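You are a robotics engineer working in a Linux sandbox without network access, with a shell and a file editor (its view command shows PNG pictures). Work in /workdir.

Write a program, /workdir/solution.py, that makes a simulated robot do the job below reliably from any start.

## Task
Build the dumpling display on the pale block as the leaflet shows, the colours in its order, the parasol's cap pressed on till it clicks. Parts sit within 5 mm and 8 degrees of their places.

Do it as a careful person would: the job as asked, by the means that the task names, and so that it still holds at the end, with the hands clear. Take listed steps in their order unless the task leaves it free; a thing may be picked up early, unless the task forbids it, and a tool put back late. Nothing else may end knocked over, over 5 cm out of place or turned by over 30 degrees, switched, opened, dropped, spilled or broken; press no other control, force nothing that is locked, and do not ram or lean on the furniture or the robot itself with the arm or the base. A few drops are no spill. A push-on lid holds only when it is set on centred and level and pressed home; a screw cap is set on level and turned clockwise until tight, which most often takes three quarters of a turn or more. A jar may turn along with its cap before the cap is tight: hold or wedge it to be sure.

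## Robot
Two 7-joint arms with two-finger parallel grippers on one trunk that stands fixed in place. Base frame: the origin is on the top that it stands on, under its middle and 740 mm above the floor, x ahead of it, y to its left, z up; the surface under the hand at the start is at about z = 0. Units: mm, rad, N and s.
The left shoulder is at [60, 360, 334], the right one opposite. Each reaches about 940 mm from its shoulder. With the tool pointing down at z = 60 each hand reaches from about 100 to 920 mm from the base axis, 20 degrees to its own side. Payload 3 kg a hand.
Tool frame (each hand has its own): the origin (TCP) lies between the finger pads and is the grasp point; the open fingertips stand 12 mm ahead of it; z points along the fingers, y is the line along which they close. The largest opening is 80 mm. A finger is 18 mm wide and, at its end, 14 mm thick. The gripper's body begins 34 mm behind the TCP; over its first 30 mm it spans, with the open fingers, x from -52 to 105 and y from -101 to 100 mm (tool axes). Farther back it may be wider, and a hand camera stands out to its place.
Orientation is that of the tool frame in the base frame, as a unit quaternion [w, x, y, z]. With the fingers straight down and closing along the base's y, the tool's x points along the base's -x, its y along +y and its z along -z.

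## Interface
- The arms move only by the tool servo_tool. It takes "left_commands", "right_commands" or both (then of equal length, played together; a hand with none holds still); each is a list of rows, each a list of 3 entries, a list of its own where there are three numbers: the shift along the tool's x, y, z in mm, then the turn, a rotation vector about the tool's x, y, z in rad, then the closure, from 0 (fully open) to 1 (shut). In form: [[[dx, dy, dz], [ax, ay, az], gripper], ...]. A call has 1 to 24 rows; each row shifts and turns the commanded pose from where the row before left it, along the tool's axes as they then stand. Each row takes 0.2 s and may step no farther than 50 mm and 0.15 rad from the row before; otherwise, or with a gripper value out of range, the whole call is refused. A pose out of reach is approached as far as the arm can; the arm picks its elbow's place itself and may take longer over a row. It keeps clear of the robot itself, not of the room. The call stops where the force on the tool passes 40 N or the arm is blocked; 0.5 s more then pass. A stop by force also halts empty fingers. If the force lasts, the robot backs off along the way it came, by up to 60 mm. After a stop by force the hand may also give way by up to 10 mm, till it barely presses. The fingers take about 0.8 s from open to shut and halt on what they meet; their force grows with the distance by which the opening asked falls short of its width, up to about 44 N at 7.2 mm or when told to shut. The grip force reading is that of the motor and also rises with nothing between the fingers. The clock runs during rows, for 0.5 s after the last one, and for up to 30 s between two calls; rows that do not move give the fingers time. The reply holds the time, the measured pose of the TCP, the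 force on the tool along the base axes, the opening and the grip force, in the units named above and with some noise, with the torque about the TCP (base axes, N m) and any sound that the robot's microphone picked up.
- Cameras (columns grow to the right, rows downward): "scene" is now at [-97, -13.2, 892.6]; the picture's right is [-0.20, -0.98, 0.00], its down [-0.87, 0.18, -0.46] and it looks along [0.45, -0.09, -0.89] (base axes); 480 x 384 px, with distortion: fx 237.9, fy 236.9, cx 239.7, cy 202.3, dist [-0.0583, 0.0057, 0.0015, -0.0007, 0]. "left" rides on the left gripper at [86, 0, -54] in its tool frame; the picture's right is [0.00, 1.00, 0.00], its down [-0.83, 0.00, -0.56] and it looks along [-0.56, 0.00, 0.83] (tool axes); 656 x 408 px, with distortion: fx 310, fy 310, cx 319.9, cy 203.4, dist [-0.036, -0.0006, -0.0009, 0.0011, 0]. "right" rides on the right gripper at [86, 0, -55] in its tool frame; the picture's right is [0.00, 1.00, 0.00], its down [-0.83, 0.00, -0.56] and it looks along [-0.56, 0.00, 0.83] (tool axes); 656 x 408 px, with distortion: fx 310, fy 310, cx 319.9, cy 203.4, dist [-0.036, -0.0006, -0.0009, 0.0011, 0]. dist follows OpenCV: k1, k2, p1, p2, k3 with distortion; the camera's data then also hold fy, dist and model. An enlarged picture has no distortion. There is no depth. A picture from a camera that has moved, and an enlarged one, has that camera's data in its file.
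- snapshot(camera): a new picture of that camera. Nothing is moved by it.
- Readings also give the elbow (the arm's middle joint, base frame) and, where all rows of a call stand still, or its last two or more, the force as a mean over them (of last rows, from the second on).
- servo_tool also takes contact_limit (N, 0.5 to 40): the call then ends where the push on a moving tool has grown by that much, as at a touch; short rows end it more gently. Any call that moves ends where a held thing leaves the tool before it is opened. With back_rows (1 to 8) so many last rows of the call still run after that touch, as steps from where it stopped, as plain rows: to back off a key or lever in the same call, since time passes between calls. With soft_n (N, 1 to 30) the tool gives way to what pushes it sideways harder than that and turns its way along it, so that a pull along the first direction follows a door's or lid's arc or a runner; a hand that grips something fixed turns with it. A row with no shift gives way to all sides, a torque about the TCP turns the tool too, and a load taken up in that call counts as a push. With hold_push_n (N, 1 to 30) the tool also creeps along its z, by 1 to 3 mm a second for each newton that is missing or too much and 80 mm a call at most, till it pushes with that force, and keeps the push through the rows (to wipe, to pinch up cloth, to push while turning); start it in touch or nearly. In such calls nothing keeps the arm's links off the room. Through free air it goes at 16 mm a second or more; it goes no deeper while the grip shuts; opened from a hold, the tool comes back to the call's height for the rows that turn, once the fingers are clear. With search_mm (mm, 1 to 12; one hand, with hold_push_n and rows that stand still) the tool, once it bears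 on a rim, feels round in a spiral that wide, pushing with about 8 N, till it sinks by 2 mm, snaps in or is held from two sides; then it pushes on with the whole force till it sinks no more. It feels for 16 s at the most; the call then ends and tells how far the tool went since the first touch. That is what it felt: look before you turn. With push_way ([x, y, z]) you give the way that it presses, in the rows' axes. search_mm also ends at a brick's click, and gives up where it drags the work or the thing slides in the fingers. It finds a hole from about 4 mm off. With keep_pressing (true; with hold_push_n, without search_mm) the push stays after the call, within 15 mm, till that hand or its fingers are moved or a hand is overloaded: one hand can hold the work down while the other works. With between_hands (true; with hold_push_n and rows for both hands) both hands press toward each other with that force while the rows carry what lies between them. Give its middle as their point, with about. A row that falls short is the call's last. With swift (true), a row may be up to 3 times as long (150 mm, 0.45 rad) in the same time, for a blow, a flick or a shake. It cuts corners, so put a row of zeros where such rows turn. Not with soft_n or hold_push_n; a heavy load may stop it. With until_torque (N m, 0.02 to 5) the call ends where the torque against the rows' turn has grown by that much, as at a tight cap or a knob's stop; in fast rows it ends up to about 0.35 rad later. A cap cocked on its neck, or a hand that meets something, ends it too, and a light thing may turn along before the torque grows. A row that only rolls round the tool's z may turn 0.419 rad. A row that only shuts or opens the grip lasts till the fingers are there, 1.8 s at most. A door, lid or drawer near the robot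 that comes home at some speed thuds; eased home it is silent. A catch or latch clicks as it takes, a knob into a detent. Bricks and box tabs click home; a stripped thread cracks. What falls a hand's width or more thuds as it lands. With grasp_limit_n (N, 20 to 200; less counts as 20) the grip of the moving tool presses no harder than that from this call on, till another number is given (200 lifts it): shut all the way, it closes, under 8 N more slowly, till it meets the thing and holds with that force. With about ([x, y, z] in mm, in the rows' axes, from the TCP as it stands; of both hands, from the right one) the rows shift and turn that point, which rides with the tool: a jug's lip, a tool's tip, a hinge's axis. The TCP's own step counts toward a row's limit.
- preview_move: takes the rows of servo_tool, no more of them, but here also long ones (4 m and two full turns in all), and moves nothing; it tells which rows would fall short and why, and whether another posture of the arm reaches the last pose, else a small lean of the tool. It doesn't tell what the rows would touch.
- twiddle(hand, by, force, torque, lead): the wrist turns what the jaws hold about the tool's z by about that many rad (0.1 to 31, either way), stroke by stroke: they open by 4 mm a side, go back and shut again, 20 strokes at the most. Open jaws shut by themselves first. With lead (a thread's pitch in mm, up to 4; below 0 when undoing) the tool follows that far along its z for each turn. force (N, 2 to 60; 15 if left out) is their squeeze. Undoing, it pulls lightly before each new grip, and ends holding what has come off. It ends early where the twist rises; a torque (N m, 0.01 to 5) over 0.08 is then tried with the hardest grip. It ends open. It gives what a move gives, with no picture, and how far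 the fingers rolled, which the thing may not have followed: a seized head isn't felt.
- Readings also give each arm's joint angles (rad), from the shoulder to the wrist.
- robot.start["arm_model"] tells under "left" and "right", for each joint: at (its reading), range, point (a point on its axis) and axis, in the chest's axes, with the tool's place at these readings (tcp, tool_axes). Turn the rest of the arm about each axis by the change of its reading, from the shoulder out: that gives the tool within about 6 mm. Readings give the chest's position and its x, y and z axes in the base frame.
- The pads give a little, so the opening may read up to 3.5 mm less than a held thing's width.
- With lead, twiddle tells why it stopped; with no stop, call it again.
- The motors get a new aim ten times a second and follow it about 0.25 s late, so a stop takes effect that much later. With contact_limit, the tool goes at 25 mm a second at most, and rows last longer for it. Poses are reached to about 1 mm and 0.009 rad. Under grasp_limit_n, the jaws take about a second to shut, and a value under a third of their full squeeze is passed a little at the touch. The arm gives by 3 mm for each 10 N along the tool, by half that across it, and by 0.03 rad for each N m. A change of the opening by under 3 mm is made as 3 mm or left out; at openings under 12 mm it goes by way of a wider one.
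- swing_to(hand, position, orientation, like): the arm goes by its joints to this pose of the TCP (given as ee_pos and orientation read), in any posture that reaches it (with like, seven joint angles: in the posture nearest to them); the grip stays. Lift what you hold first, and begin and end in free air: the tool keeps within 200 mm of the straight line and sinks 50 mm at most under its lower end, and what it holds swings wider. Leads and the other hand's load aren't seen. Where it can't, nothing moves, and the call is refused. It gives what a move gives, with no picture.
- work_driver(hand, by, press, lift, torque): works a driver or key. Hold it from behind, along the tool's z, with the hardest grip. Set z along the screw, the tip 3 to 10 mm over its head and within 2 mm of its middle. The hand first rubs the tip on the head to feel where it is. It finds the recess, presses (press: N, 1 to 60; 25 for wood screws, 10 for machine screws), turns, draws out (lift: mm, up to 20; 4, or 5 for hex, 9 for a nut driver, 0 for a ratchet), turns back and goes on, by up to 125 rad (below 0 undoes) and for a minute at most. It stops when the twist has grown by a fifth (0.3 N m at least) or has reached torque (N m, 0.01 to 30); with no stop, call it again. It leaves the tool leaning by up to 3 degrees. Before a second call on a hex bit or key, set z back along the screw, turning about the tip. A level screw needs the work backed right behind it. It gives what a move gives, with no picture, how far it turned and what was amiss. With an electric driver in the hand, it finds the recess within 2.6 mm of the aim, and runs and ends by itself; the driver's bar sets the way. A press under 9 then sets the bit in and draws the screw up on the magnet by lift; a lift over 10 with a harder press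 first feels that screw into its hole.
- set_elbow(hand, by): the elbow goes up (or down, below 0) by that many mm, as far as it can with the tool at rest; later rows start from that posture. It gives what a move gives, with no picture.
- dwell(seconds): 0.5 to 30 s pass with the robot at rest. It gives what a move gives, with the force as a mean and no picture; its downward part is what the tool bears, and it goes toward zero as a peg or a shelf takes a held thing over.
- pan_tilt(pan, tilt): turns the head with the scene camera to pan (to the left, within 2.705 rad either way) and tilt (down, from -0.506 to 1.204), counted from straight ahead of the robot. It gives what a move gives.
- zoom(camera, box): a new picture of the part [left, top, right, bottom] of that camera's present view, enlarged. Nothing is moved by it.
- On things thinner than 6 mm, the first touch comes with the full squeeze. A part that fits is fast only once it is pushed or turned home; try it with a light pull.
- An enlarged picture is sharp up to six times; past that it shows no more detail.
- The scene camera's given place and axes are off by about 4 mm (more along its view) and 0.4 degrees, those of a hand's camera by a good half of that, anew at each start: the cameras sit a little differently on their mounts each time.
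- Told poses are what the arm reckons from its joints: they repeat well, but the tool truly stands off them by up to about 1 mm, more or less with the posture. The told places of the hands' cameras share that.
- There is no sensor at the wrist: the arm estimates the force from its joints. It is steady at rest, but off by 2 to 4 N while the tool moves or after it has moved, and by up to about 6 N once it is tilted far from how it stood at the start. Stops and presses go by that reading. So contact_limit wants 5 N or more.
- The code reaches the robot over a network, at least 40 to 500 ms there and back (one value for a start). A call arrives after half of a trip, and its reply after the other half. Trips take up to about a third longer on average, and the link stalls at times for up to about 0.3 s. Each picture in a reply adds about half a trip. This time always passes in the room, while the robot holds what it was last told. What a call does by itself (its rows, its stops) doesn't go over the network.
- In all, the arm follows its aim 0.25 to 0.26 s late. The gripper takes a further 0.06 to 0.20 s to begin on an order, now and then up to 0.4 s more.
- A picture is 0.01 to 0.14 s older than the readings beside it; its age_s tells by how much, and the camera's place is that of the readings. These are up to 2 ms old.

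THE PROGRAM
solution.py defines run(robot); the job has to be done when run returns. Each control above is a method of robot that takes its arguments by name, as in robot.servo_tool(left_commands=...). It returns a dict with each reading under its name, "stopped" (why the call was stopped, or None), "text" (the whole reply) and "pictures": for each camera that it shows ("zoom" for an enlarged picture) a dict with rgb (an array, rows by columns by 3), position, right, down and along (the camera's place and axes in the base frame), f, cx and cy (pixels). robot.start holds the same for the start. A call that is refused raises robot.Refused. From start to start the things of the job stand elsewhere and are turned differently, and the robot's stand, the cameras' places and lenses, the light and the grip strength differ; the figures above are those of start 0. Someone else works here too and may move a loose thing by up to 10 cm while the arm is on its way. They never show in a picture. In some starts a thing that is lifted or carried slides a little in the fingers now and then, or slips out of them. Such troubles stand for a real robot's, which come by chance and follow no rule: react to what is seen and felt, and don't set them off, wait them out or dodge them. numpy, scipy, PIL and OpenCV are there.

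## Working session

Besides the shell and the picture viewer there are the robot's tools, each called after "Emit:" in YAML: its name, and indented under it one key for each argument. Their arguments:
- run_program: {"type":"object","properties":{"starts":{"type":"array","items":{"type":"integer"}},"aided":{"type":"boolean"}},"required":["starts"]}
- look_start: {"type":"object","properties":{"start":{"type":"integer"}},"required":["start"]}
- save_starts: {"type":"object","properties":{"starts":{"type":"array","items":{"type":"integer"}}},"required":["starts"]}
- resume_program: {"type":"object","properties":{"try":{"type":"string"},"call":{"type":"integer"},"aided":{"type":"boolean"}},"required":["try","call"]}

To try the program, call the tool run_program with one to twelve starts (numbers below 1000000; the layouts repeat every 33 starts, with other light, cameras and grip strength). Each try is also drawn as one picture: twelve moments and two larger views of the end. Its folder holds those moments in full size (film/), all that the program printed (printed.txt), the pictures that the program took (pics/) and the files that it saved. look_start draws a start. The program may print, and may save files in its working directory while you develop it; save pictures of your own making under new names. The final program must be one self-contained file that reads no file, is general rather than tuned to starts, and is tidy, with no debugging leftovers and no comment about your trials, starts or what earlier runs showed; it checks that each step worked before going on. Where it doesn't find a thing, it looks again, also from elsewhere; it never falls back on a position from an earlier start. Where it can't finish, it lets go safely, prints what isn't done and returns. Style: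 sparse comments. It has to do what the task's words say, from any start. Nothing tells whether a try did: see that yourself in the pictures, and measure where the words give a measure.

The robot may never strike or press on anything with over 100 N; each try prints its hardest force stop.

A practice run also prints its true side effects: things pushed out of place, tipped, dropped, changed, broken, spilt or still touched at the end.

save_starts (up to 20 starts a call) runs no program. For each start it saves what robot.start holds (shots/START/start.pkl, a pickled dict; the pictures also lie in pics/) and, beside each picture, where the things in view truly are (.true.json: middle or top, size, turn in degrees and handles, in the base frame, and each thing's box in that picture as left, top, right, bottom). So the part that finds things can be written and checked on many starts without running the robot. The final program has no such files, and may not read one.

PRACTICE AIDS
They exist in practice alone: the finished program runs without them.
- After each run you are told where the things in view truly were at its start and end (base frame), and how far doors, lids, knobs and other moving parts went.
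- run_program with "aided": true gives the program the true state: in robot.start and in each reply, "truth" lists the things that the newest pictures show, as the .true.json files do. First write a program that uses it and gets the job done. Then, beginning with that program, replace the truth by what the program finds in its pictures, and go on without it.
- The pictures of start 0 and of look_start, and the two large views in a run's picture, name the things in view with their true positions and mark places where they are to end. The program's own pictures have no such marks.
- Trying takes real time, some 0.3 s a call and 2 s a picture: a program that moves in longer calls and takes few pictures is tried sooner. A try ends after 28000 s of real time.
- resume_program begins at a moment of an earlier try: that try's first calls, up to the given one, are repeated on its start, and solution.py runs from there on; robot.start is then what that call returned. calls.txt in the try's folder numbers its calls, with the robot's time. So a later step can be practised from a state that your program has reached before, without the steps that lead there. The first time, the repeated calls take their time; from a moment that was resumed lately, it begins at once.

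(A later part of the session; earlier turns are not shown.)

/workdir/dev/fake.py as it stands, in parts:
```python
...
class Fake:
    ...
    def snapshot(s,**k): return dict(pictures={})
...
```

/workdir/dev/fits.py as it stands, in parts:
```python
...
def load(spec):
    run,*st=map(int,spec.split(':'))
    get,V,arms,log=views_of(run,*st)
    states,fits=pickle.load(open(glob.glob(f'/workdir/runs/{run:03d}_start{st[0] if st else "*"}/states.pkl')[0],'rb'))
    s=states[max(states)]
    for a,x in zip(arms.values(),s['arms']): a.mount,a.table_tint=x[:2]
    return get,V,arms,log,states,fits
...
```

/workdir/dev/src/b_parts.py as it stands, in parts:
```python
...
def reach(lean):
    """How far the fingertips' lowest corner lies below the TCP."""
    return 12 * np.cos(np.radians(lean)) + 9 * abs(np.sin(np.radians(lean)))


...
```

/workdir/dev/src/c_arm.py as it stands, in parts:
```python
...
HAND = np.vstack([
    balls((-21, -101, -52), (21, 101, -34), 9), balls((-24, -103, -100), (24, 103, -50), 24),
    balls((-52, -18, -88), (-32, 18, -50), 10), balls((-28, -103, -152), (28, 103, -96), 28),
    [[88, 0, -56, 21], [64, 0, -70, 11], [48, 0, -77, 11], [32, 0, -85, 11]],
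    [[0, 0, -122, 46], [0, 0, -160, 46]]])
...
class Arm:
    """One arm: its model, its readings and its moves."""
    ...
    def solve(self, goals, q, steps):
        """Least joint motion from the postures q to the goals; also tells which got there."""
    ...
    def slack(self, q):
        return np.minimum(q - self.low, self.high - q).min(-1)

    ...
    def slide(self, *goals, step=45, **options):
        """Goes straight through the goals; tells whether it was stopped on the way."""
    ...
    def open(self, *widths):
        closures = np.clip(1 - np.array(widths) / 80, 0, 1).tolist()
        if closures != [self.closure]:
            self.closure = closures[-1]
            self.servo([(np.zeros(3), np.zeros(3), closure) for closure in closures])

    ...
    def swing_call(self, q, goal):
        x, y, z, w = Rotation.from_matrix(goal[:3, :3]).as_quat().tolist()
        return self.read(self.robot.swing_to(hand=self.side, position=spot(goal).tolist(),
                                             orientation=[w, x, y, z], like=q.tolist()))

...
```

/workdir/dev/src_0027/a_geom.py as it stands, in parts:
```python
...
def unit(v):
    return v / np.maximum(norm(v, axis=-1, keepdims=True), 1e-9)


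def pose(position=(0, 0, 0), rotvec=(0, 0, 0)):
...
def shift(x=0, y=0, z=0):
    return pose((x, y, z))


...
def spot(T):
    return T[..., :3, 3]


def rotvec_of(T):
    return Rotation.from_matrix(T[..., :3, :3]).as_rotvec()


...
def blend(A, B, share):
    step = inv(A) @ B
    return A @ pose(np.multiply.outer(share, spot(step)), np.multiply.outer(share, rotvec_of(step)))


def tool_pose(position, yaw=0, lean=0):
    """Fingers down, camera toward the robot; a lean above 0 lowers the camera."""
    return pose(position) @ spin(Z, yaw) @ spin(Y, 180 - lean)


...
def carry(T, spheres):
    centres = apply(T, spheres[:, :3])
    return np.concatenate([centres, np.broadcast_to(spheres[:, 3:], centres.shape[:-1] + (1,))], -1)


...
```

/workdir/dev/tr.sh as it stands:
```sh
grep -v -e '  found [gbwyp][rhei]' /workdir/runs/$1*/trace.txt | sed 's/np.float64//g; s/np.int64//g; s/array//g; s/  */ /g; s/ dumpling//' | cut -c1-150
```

```bash
cd /workdir; cat > dev/probe3.py <<'E'
import pickle
np.set_printoptions(precision=1,suppress=True)
def rows(A,Bs):
    path=[A]
    for B in Bs:
        way=inv(path[-1])@B; n=int(max(norm(spot(way))/6,norm(rotvec_of(way))/.13))+1
        path+=list(blend(path[-1],B,np.arange(1,n+1)/n))
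    st=inv(path[:-1])@np.array(path[1:]); return [[list(map(float,s)),list(map(float,t)),.65] for s,t in zip(spot(st),rotvec_of(st))]
def run(robot):
    s0=pickle.load(open('/workdir/runs/032_start49/log.pkl','rb'))[0]
    class R_:
        start=dict(s0,**{k:v for k,v in robot.start.items() if k!='pictures'}); Refused=robot.Refused
        def __getattr__(s,n): return getattr(robot,n)
    r=R_(); a=Arm(r,'right'); a.closure=.65
    log=pickle.load(open('/workdir/runs/032_start49/log.pkl','rb'))[1]; kw=log[201][1]; w,x,y,z=kw['orientation']
    H=pose(kw['position'],Rotation.from_quat([x,y,z,w]).as_rotvec()); G=shift(z=-55)@H; q=np.array(kw['like'])
    out=unit(-H[:3,2]*[1,1,0])
    for d in (10,20,30,45,60,90):
        T=pose(out*d)@H; qq=a.solve(T[None],q[None],20)[0][0]
        try: a.swing_call(qq,T); print('swing ok at',d,a.q); break
        except robot.Refused as e: print(d,e)
    for name,gs in (('hover',[H]),('down',[pose(out*d)@G,G]),('diag',[G]),('beyond',[pose(out*d)@G,pose(out*-25)@G])):
        rs=rows(a.pose,gs)[:24]; print(name,len(rs),robot.preview_move(right_commands=rs)['text'][-500:])
    print(a.slide(pose(out*d)@G,step=8,contact_limit=9),spot(a.pose),a.q)
    for k in np.arange(d-5,-11,-5):
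        rr=a.slide(shift(z=0)@pose(out*k)@G,step=8,contact_limit=9); print(k,rr,spot(a.pose)-spot(pose(out*k)@G),a.q)
    robot.snapshot(camera='right')
E
cat dev/src/a_geom.py dev/src/b_parts.py dev/src/c_arm.py dev/probe3.py > solution.py
```

```text
(no output)
```

Emit:
resume_program:
  try: "032_start49"
  call: 203

```text
start 49: the program ran to its end; ended at 401 s after 14 calls; force stops 0; side effects: none; picture: runs/033_start49/film.png
truly, at the start (base frame, mm): bamboo stick middle [419.0, -434.0, 85.0], turned -73.0 degrees; green dumpling middle [320.0, 189.0, 18.0], turned -79.0 degrees; white dumpling middle [430.0, 273.0, 18.0], turned -79.0 degrees; pink dumpling middle [236.0, 299.0, 18.0], turned -79.0 degrees; brown dumpling middle [381.0, 201.0, 18.0], turned -79.0 degrees; yellow dumpling middle [297.0, 311.0, 18.0], turned -79.0 degrees; green dumpling middle [358.0, 322.0, 18.0], turned -79.0 degrees; green dumpling middle [248.0, 238.0, 18.0], turned -79.0 degrees; white dumpling middle [369.0, 261.0, 18.0], turned -79.0 degrees; pink dumpling middle [442.0, 212.0, 18.0], turned -79.0 degrees; brown dumpling middle [259.0, 177.0, 18.0], turned -79.0 degrees; yellow dumpling middle [418.0, 334.0, 18.0], turned -79.0 degrees; green dumpling middle [308.0, 250.0, 18.0], turned -79.0 degrees; blue sign middle [474.0, -390.0, 63.0], turned -73.0 degrees; parasol pole middle [501.0, -478.0, 102.0], turned -73.0 degrees; parasol canopy middle [217.0, -257.0, 19.0], turned -150.0 degrees
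truly, at the end (base frame, mm): bamboo stick middle [362.0, -7.0, 85.0], turned -90.0 degrees; green dumpling middle [320.0, 189.0, 18.0], turned -79.0 degrees; white dumpling middle [430.0, 273.0, 18.0], turned -79.0 degrees; pink dumpling middle [236.0, 299.0, 18.0], turned -79.0 degrees; brown dumpling middle [381.0, 201.0, 18.0], turned -79.0 degrees; yellow dumpling middle [297.0, 311.0, 18.0], turned -79.0 degrees; green dumpling middle [358.0, 322.0, 18.0], turned -79.0 degrees; green dumpling middle [248.0, 238.0, 18.0], turned -79.0 degrees; white dumpling middle [369.0, 261.0, 18.0], turned -79.0 degrees; pink dumpling middle [442.0, 212.0, 18.0], turned -79.0 degrees; brown dumpling middle [259.0, 177.0, 18.0], turned -79.0 degrees; yellow dumpling middle [418.0, 334.0, 18.0], turned -79.0 degrees; green dumpling middle [308.0, 250.0, 18.0], turned -79.0 degrees; blue sign middle [360.0, 50.0, 63.0], turned -90.0 degrees; parasol canopy middle [379.0, -248.0, 165.0], turned 152.0 degrees; parasol cap middle [118.0, -449.0, 8.0], turned -20.0 degrees
10 it found no way there; nothing moved
swing ok at 20 [-1.1  0.2  0.4  2.9 -0.3  1.1  0. ]
hover 4 right hand would fall short: row 2, 3, 4 (row 2: the arm would meet the robot's body; short by 3.0 mm and 0.0 rad; no clear posture reaches the last pose from here)
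down 14 every row is in reach
diag 10 right hand would fall short: row 5, 6, 7, 8, 9, 10 (row 5: the arm would meet the robot's body; short by 6.0 mm and 0.0 rad; another posture of the arm reaches the last pose)
beyond 18 right hand would fall short: row 15, 16, 17, 18 (row 15: the arm would meet the robot's body; short by 6.0 mm and 0.0 rad; no clear posture reaches the last pose from here; it does with the tool turned by [0.175, 0.489, 0.0] rad about the base axes)
True [ 143.3 -458.5   18. ] [-1.1  0.4  0.4  2.8 -0.5  1.   0.2]
15 True [-0.2  0.4  1.9] [-1.1  0.4  0.3  2.8 -0.5  1.   0.2]
10 True [ 4.3 -1.7  1.6] [-1.1  0.4  0.3  2.8 -0.5  0.9  0.2]
5 True [ 8.8 -3.   1.5] [-1.1  0.4  0.3  2.9 -0.5  0.9  0.2]
0 True [13.5 -5.1  1. ] [-1.1  0.4  0.3  2.9 -0.5  0.9  0.2]
-5 True [18.7 -7.2  1. ] [-1.1  0.4  0.3  2.8 -0.5  0.9  0.2]
-10 True [22.8 -8.4  1. ] [-1.1  0.4  0.3  2.9 -0.5  0.9  0.2]
```

```bash
cd /workdir; cat > dev/probe4.py <<'E'
import pickle
np.set_printoptions(precision=1,suppress=True)
def run(robot):
    s0=pickle.load(open('/workdir/runs/032_start49/log.pkl','rb'))[0]
    class R_:
        start=dict(s0,**{k:v for k,v in robot.start.items() if k!='pictures'}); Refused=robot.Refused
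        def __getattr__(s,n): return getattr(robot,n)
    r=R_(); a=Arm(r,'right'); a.closure=.65
    P=np.array([235,-520,0.])
    for lean in (-56,-62,-52,-48,-44,-30,0,15,22,28):
        T=tool_pose(P+Z*60,-20,lean)
        a.slide(shift(z=30)@a.pose if a.pose[2,3]<60 else a.pose,T)
        a.slide(shift(z=-30)@T,step=6,contact_limit=7)
        st=a.slide(shift(z=-54)@T,step=1,contact_limit=7)
        d=robot.dwell(seconds=.5)
        print(lean,st,spot(a.pose),'reach',round(reach(lean),1),d['right_contact_force'],d['right_wrist_torque'],'model',carry(a.pose,HAND)[:,2:].dot([1,-1]).min().round(1))
    a.slide(shift(z=30)@a.pose)
E
cat dev/src/a_geom.py dev/src/b_parts.py dev/src/c_arm.py dev/probe4.py > solution.py
```

```text
(no output)
```

Emit:
resume_program:
  try: "032_start49"
  call: 203

```text
start 49: the program ran to its end; ended at 476 s after 41 calls; force stops 0; side effects: none; picture: runs/034_start49/film.png
truly, at the start (base frame, mm): bamboo stick middle [419.0, -434.0, 85.0], turned -73.0 degrees; green dumpling middle [320.0, 189.0, 18.0], turned -79.0 degrees; white dumpling middle [430.0, 273.0, 18.0], turned -79.0 degrees; pink dumpling middle [236.0, 299.0, 18.0], turned -79.0 degrees; brown dumpling middle [381.0, 201.0, 18.0], turned -79.0 degrees; yellow dumpling middle [297.0, 311.0, 18.0], turned -79.0 degrees; green dumpling middle [358.0, 322.0, 18.0], turned -79.0 degrees; green dumpling middle [248.0, 238.0, 18.0], turned -79.0 degrees; white dumpling middle [369.0, 261.0, 18.0], turned -79.0 degrees; pink dumpling middle [442.0, 212.0, 18.0], turned -79.0 degrees; brown dumpling middle [259.0, 177.0, 18.0], turned -79.0 degrees; yellow dumpling middle [418.0, 334.0, 18.0], turned -79.0 degrees; green dumpling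 middle [308.0, 250.0, 18.0], turned -79.0 degrees; blue sign middle [474.0, -390.0, 63.0], turned -73.0 degrees; parasol pole middle [501.0, -478.0, 102.0], turned -73.0 degrees; parasol canopy middle [217.0, -257.0, 19.0], turned -150.0 degrees
truly, at the end (base frame, mm): bamboo stick middle [362.0, -7.0, 85.0], turned -90.0 degrees; bamboo stick middle [360.0, -62.0, 85.0], turned -90.0 degrees; bamboo stick middle [357.0, -117.0, 85.0], turned -90.0 degrees; bamboo stick middle [362.0, -172.0, 85.0], turned -90.0 degrees; green dumpling middle [320.0, 189.0, 18.0], turned -79.0 degrees; white dumpling middle [430.0, 273.0, 18.0], turned -79.0 degrees; pink dumpling middle [236.0, 299.0, 18.0], turned -79.0 degrees; brown dumpling middle [381.0, 201.0, 18.0], turned -79.0 degrees; yellow dumpling middle [297.0, 311.0, 18.0], turned -79.0 degrees; green dumpling middle [358.0, 322.0, 18.0], turned -79.0 degrees; green dumpling middle [248.0, 238.0, 18.0], turned -79.0 degrees; white dumpling middle [369.0, 261.0, 18.0], turned -79.0 degrees; pink dumpling middle [442.0, 212.0, 18.0], turned -79.0 degrees; brown dumpling middle [259.0, 177.0, 18.0], turned -79.0 degrees; yellow dumpling middle [418.0, 334.0, 18.0], turned -79.0 degrees; green dumpling middle [308.0, 250.0, 18.0], turned -79.0 degrees
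-56 True [ 235.4 -519.3   18. ] reach 14.2 [1.6, -2.2, 1.8] [0.23, -0.12, 0.06] model 7.1
-62 True [ 235.6 -520.3   24.9] reach 13.6 [1.9, -1.6, 2.1] [0.42, -0.13, 0.0] model 6.0
-52 True [ 234.9 -519.8   14.9] reach 14.5 [0.4, -1.4, 2.3] [0.27, -0.16, -0.08] model 8.9
-48 True [ 235.  -520.3   14.8] reach 14.7 [0.3, -1.2, 0.8] [0.34, -0.04, -0.15] model 13.2
-44 True [ 235.9 -520.2   15.2] reach 14.9 [2.2, -1.2, 0.9] [0.44, -0.17, -0.14] model 19.0
-30 True [ 234.5 -519.7   15.3] reach 14.9 [2.5, -0.8, 1.0] [0.19, 0.03, 0.05] model 36.5
0 True [ 234.8 -520.    12.6] reach 12.0 [2.3, -1.4, 1.4] [0.16, 0.05, -0.01] model 46.2
15 True [ 235.6 -519.4   14.2] reach 13.9 [0.7, -1.1, 2.4] [-0.15, 0.17, 0.13] model 24.6
22 True [ 234.7 -519.9   14.9] reach 14.5 [-0.2, -1.9, 1.3] [0.12, -0.04, 0.08] model 13.3
28 True [ 234.8 -520.1   14.9] reach 14.8 [-0.6, -2.2, 2.0] [-0.01, 0.04, 0.23] model 2.1
```

```bash
cd /workdir; cat > dev/probe5.py <<'E'
import pickle,re
np.set_printoptions(precision=1,suppress=True)
def run(robot):
    s0=pickle.load(open('/workdir/runs/032_start49/log.pkl','rb'))[0]
    class R_:
        start=dict(s0,**{k:v for k,v in robot.start.items() if k!='pictures'}); Refused=robot.Refused
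        def __getattr__(s,n): return getattr(robot,n)
    r=R_(); a=Arm(r,'right'); a.closure=.65; B=np.array([60,-360,0.])
    for az in (-60,-25,10):
      u=np.array([np.cos(np.radians(az)),np.sin(np.radians(az)),0])
      for lean,yaw in ((-54,az),(25,az+180)):
        T=tool_pose(B+u*175+Z*130,yaw,lean)
        if T[:2,2]@u[:2]>0: T=tool_pose(B+u*175+Z*130,yaw+180,lean)
        seeds=a.seeds(T[None])[0]; q,ok=a.solve(np.repeat(T[None],len(seeds),0),seeds,30); q=q[ok&(a.slack(q)>.05)]
        if not len(q): print(az,lean,'no ik'); continue
        q=q[np.argmin(np.abs(q[:,2])+.3*np.abs(q[:,4]))]
        a.slide(shift(z=260-a.pose[2,3])@a.pose)
        try: a.swing_call(q,T)
        except robot.Refused as e: print(az,lean,e); continue
        out=[]
        for z in (17,30,45,60,75,100):
            R=a.pose[:3,:3].T
            rows=[[(R@(Z*(z-130))).tolist(),[0,0,0],.65]]+[[(R@(-u*4.5)).tolist(),[0,0,0],.65]]*23
            t=robot.preview_move(right_commands=rows)['text']; m=re.search(r'\(row (\d+): ([^;]*); short by ([\d.]+)[^;]*; (.{12})',t)
            out.append((z,round(175-4.5*(int(m[1])-1)),m[3],m[2][-12:],m[4][:7]) if m else (z,t[-30:]))
        print(az,lean,a.q,*out)
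E
cat dev/src/a_geom.py dev/src/b_parts.py dev/src/c_arm.py dev/probe5.py > solution.py
```

```text
(no output)
```

Emit:
resume_program:
  try: "032_start49"
  call: 203

```text
start 49: the program ran to its end; ended at 400 s after 24 calls; force stops 0; side effects: none; picture: runs/035_start49/film.png
truly, at the start (base frame, mm): bamboo stick middle [419.0, -434.0, 85.0], turned -73.0 degrees; green dumpling middle [320.0, 189.0, 18.0], turned -79.0 degrees; white dumpling middle [430.0, 273.0, 18.0], turned -79.0 degrees; pink dumpling middle [236.0, 299.0, 18.0], turned -79.0 degrees; brown dumpling middle [381.0, 201.0, 18.0], turned -79.0 degrees; yellow dumpling middle [297.0, 311.0, 18.0], turned -79.0 degrees; green dumpling middle [358.0, 322.0, 18.0], turned -79.0 degrees; green dumpling middle [248.0, 238.0, 18.0], turned -79.0 degrees; white dumpling middle [369.0, 261.0, 18.0], turned -79.0 degrees; pink dumpling middle [442.0, 212.0, 18.0], turned -79.0 degrees; brown dumpling middle [259.0, 177.0, 18.0], turned -79.0 degrees; yellow dumpling middle [418.0, 334.0, 18.0], turned -79.0 degrees; green dumpling middle [308.0, 250.0, 18.0], turned -79.0 degrees; blue sign middle [474.0, -390.0, 63.0], turned -73.0 degrees; parasol pole middle [501.0, -478.0, 102.0], turned -73.0 degrees; parasol canopy middle [217.0, -257.0, 19.0], turned -150.0 degrees
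truly, at the end (base frame, mm): bamboo stick middle [362.0, -7.0, 85.0], turned -90.0 degrees; bamboo stick middle [360.0, -62.0, 85.0], turned -90.0 degrees; bamboo stick middle [357.0, -117.0, 85.0], turned -90.0 degrees; bamboo stick middle [362.0, -172.0, 85.0], turned -90.0 degrees; green dumpling middle [320.0, 189.0, 18.0], turned -79.0 degrees; white dumpling middle [430.0, 273.0, 18.0], turned -79.0 degrees; pink dumpling middle [236.0, 299.0, 18.0], turned -79.0 degrees; brown dumpling middle [381.0, 201.0, 18.0], turned -79.0 degrees; yellow dumpling middle [297.0, 311.0, 18.0], turned -79.0 degrees; green dumpling middle [358.0, 322.0, 18.0], turned -79.0 degrees; green dumpling middle [248.0, 238.0, 18.0], turned -79.0 degrees; white dumpling middle [369.0, 261.0, 18.0], turned -79.0 degrees; pink dumpling middle [442.0, 212.0, 18.0], turned -79.0 degrees; brown dumpling middle [259.0, 177.0, 18.0], turned -79.0 degrees; yellow dumpling middle [418.0, 334.0, 18.0], turned -79.0 degrees; green dumpling middle [308.0, 250.0, 18.0], turned -79.0 degrees
-60 -54 [-0.8 -0.1 -0.   2.8 -0.   1.3  0. ] (17, 80, '7.0', "robot's body", 'no clea') (30, 80, '7.0', "robot's body", 'no clea') (45, 72, '4.0', "robot's body", 'no clea') (60, 72, '4.0', "robot's body", 'no clea') (75, 72, '5.0', 'he shoulder)', 'no clea') (100, 76, '4.0', 'he shoulder)', 'no clea')
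-60 25 no ik
-25 -54 [-0.6 -0.   0.2  2.8  0.   1.3 -0. ] (17, 112, '3.0', "robot's body", 'no clea') (30, 112, '3.0', "robot's body", 'no clea') (45, 108, '7.0', "robot's body", 'no clea') (60, 108, '7.0', "robot's body", 'no clea') (75, 108, '7.0', "robot's body", 'no clea') (100, 108, '5.0', "robot's body", 'no clea')
-25 25 no ik
10 -54 [ 0.1 -0.   0.1  2.8  0.   1.3 -0. ] (17, 112, '7.0', "robot's body", 'no clea') (30, 112, '7.0', "robot's body", 'no clea') (45, 112, '6.0', "robot's body", 'no clea') (60, 112, '5.0', "robot's body", 'no clea') (75, 112, '5.0', "robot's body", 'no clea') (100, 112, '4.0', "robot's body", 'no clea')
10 25 no ik
```

```bash
cd /workdir; ls runs/035_start49 runs/035_start49/film; python3 -c "
import cv2
im=cv2.imread('runs/035_start49/film.png'); print(im.shape); h=im.shape[0]; cv2.imwrite('/tmp/o.png',im[int(h*.55):])"
```

```text
runs/035_start49:
calls.txt
film
film.png
printed.txt
solution.py

runs/035_start49/film:
00_386s.png
01_386s.png
02_386s.png
03_386s.png
04_386s.png
05_386s.png
06_400s.png
07_400s.png
08_400s.png
09_400s.png
10_400s.png
11_400s.png
(1000, 1280, 3)
```

View /tmp/o.png

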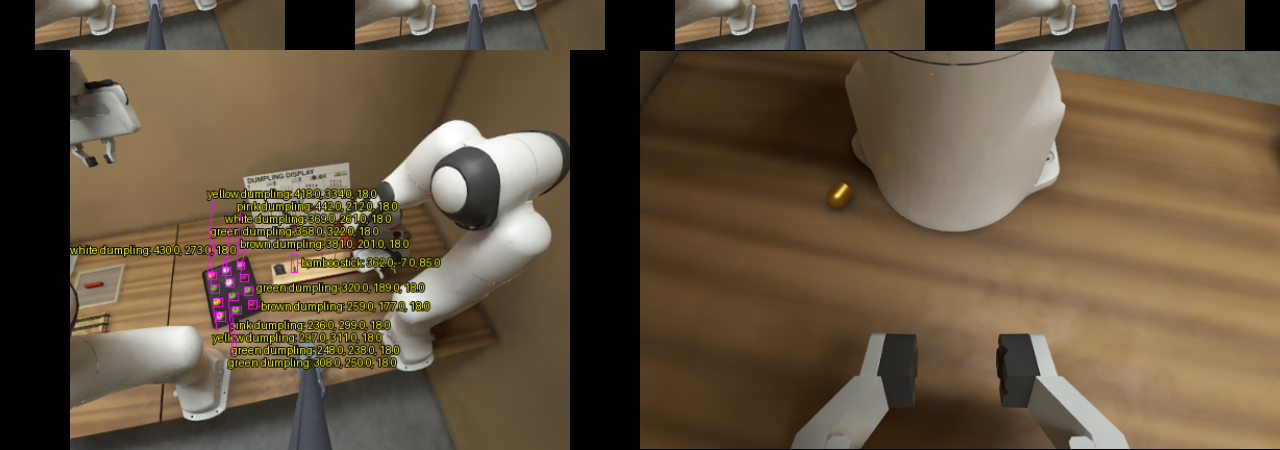

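```bash
cd /workdir; dev/tr.sh 032_start51 | awk '$1>=133 && $1<=345' | grep -v 'fit block\|fit rack\|fixtures\|settled' | cut -c1-120 | head -70; python3 - 32:51 157 186 215 317 < dev/fits.py
```

```text
136 240s fit sign 0.20 d [-2.6 -0.3 -0. ] [ 0.1 -1.1 0.1]
137 240s fit sign 0.79 d [-1.6 -1.1 0. ] [ 2.9 -3.2 0.6]
151 240s found canopy (([ 187.5, -192.3, 0. ]), ([0., 0., 1.]))
152 240s found cap (([ 193. , -377.1, 8. ]), ([-0.7, 0.7, 0. ]))
152 240s take sign left [ -8. 0. 74. 0. 180. 0.] at [ 416. -286.5 18. ]
155 290s fit sign 0.44 d [ 1.9 1. -0.1] [-1.1 -0.7 0.1]
156 294s slide 9 off [0.4 0.4 0.3] F [0.5, -0.5, 0.5] w 25.9 
159 297s !! grip the fingers did not get the sign
159 297s SURVEY 1
165 301s fit sign 0.20 d [-2.4 -0.2 0. ] [ 0.2 -2.3 -0. ]
166 301s fit sign 0.77 d [-1.5 -1. 0. ] [ 2.8 -3.2 0.5]
180 301s found canopy (([ 187.4, -192.2, 0. ]), ([0., 0., 1.]))
181 301s found cap (([ 193. , -377.1, 8. ]), ([-0.7, 0.7, 0. ]))
181 301s take sign right [ -8. 0. 74. 173.9 -0. 46.6] at [ 415.9 -286.7 18. ]
184 341s fit sign 0.56 d [-0.5 -0.5 -0. ] [ 0.8 -0.4 -1.1]
185 344s slide 9 off [0.9 1.1 0.3] F [0.1, 0.5, 0.3] w 25.9 
188 348s !! grip the fingers did not get the sign
188 348s SURVEY 1
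194 351s fit sign 0.23 d [-3.2 -0.3 0. ] [ 0.2 -2.4 0.7]
195 351s fit sign 0.74 d [-1.2 -1.3 0. ] [ 2.6 -3. 0.5]
209 351s found sign (([243.4, 130. , 3. ]), ([-0.9, -0.5, 0. ]))
210 351s found canopy (([ 187.5, -192.5, 0. ]), ([0., 0., 1.]))
211 351s found cap (([ 193.2, -377.3, 8. ]), ([-0.7, 0.7, 0. ]))
211 351s take sign right [ -0. 12.9 67.8 80.2 -80.2 61.5] at [243.4 130. 3. ]
215 405s fit sign 0.55 d [11.8 6.7 -0.2] [0. 0. 0.]
217 406s fit sign 0.57 d [ 0.4 1.3 -0.1] [ 0. 0. -0.1]
218 409s slide 9 off [ 0.7 -0. 0.5] F [2.9, -2.6, 1.8] w 52.2 
219 411s took w 38.7 inhand [-61.9 0.1 28.5 -80.4 80. -61.4]
220 412s give sign block
223 419s held d [-0.2 0.2 0.3] [0. 0.1 0.1]
228 424s slide 8 STOP off [ 0.3 -0.2 13.3] F [2.3, -0.2, -0.3] w 38.7 
231 426s held d [-0.3 -0. -0.2] [ 0.1 -0.1 -0.1]
237 432s slide 8 STOP off [ 0.7 -0.5 12.8] F [2.4, 0.4, -0.1] w 38.7 
240 434s held d [ 0.2 0.2 -0.4] [-0. -0.4 -0.1]
246 440s slide 8 STOP off [ 0.6 0.4 13.3] F [2.0, -0.3, 0.1] w 38.7 
249 441s held d [-0. -0.3 -1.1] [-0. -0.8 0. ]
254 446s slide 8 STOP off [ 0.5 -0.1 26.4] F [1.2, -0.8, -2.1] w 38.7 
257 448s held d [0. 0. 0.] [-0. -0. 0.]
261 452s slide 8 STOP off [ 0.1 -0.1 25. ] F [2.2, 1.1, -1.8] w 38.7 
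264 453s held d [ 0.9 0.3 -7.5] [ 0.1 -6.5 -0.1]
267 455s held d [-0.2 0. -0.2] [0.2 0. 0. ]
271 458s slide 8 STOP off [ 0.9 -0.9 25. ] F [1.3, -0.3, -2.4] w 38.7 
274 460s held d [-6.8 -0.4 -6.5] [ 0.2 -6.4 0.1]
275 460s !! give no room for the right hand
275 460s give sign None
278 466s held d [-0.4 -0.4 0.3] [ 0.4 0.3 -0. ]
283 472s slide 8 off [-0.6 0.8 2.3] F [0.4, -0.4, 4.3] w 38.7 
285 475s take sign right [ -0. 12.9 67.8 80.2 -80.2 61.5] at [243.4 130. 3. ]
287 484s fit sign 0.61 d [-10. -4.3 -0.2] [ 0. 0. -0.1]
287 484s !! grip no room for the right hand
287 484s SURVEY 1
294 497s fit sign 0.22 d [-3.4 -0.1 -0. ] [-0. -2.4 0.4]
295 497s fit sign 0.78 d [-2.1 -0.9 0. ] [ 2.8 -3.2 0.5]
296 497s fit sign 0.58 d [-0.3 0.2 -0. ] [-0. -1.1 -0.1]
297 497s fit sign 0.57 d [1.7 0.1 0. ] [-0.2 -0.1 1.5]
311 497s found canopy (([ 187.5, -192.4, 0. ]), ([0., 0., 1.]))
312 497s found cap (([ 193.1, -377.2, 8. ]), ([-0.7, 0.7, 0. ]))
312 497s take sign left [ 8. 0. 74. -180. 0. 0.] at [ 416.5 -286.7 18. ]
315 542s fit sign 0.43 d [ 0.3 0.8 -0.1] [-0.7 -0.2 -0.3]
316 545s slide 9 off [ 0.4 0.1 -0. ] F [0.0, -1.0, -0.1] w 25.9 
319 549s !! grip the fingers did not get the sign
319 549s SURVEY 1
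325 552s fit sign 0.21 d [-1.9 -0.2 0. ] [ 0.1 -1.2 1. ]
326 552s fit sign 0.76 d [-1.5 -0.9 0. ] [ 2.7 -3.1 0.5]
340 552s found canopy (([ 187.5, -192.4, 0. ]), ([0., 0., 1.]))
341 552s found cap (([ 193.2, -377.1, 8. ]), ([-0.7, 0.7, 0. ]))
341 552s take sign left [ 0. 0. 74. 0. 165. 0.] at [ 415.9 -286.8 18. ]
344 597s fit sign 0.37 d [-0.8 -0.2 0. ] [0.3 1.5 0.3]
344 597s !! grip the sign is not where it was
344 597s !! HOPELESS the sign could not be put in its placeTraceback (most recent call last):
  File "<stdin>", line 17, in <module>
  File "/workdir/dev/lib.py", line 18, in get
    p,cam,st,c=V[i]; a=arms.get(cam)
               ~^^^
KeyError: 157
```

```bash
cd /workdir; python3 - 32:51 137 209 215 217 223 231 < dev/fits.py
```

```text
209 [(np.float64(0.51), [-0.9, -0.5, 0.0]), (np.float64(0.49), [-0.9, -0.5, 0.0]), (np.float64(0.13), [-0.8, -0.6, 0.0]), (np.float64(0.34), [0.9, 0.5, 0.0]), (np.float64(0.29), [-0.9, -0.5, 0.0]), (np.float64(0.16), [-1.0, -0.3, 0.0]), (np.float64(0.14), [1.0, 0.2, 0.0]), (np.float64(0.25), [0.9, 0.5, 0.0]), (np.float64(0.35), [0.9, 0.5, 0.0]), (np.float64(0.18), [-0.4, 0.9, 0.0]), (np.float64(0.18), [0.8, 0.6, 0.0]), (np.float64(0.23), [-0.5, 0.9, 0.0]), (np.float64(0.24), [0.9, 0.5, 0.0]), (np.float64(0.15), [0.8, 0.6, 0.0]), (np.float64(0.2), [1.0, -0.0, 0.0]), (np.float64(0.27), [-0.9, -0.5, 0.0]), (np.float64(0.22), [-0.6, 0.8, 0.0]), (np.float64(0.22), [0.1, 1.0, 0.0]), (np.float64(0.17), [-1.0, 0.0, 0.0]), (np.float64(0.14), [-0.1, 1.0, 0.0]), (np.float64(0.14), [0.7, 0.7, 0.0]), (np.float64(0.18), [-0.8, -0.6, 0.0]), (np.float64(0.16), [-0.6, -0.8, 0.0]), (np.float64(0.13), [-0.2, 1.0, 0.0]), (np.float64(0.14), [0.0, -1.0, 0.0]), (np.float64(0.15), [-0.5, -0.9, 0.0]), (np.float64(0.13), [0.5, 0.9, 0.0]), (np.float64(0.25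), [0.1, 1.0, 0.0]), (np.float64(0.24), [0.5, -0.9, 0.0]), (np.float64(0.13), [-0.1, -1.0, 0.0]), (np.float64(0.15), [-1.0, -0.2, 0.0]), (np.float64(0.14), [-0.3, 1.0, 0.0]), (np.float64(0.12), [0.2, -1.0, 0.0]), (np.float64(0.16), [0.4, 0.9, 0.0]), (np.float64(0.12), [-1.0, 0.2, 0.0]), (np.float64(0.15), [-0.0, 1.0, 0.0]), (np.float64(0.15), [0.2, -1.0, 0.0]), (np.float64(0.22), [0.4, -0.9, 0.0]), (np.float64(0.13), [-0.9, 0.4, 0.0]), (np.float64(0.17), [1.0, 0.2, 0.0]), (np.float64(0.12), [-0.3, -0.9, 0.0]), (np.float64(0.14), [1.0, -0.2, 0.0]), (np.float64(0.15), [0.0, -1.0, 0.0]), (np.float64(0.21), [1.0, 0.0, 0.0]), (np.float64(0.14), [0.6, 0.8, 0.0]), (np.float64(0.16), [0.6, -0.8, 0.0]), (np.float64(0.14), [0.3, -1.0, 0.0]), (np.float64(0.2), [-1.0, -0.0, 0.0])]
```

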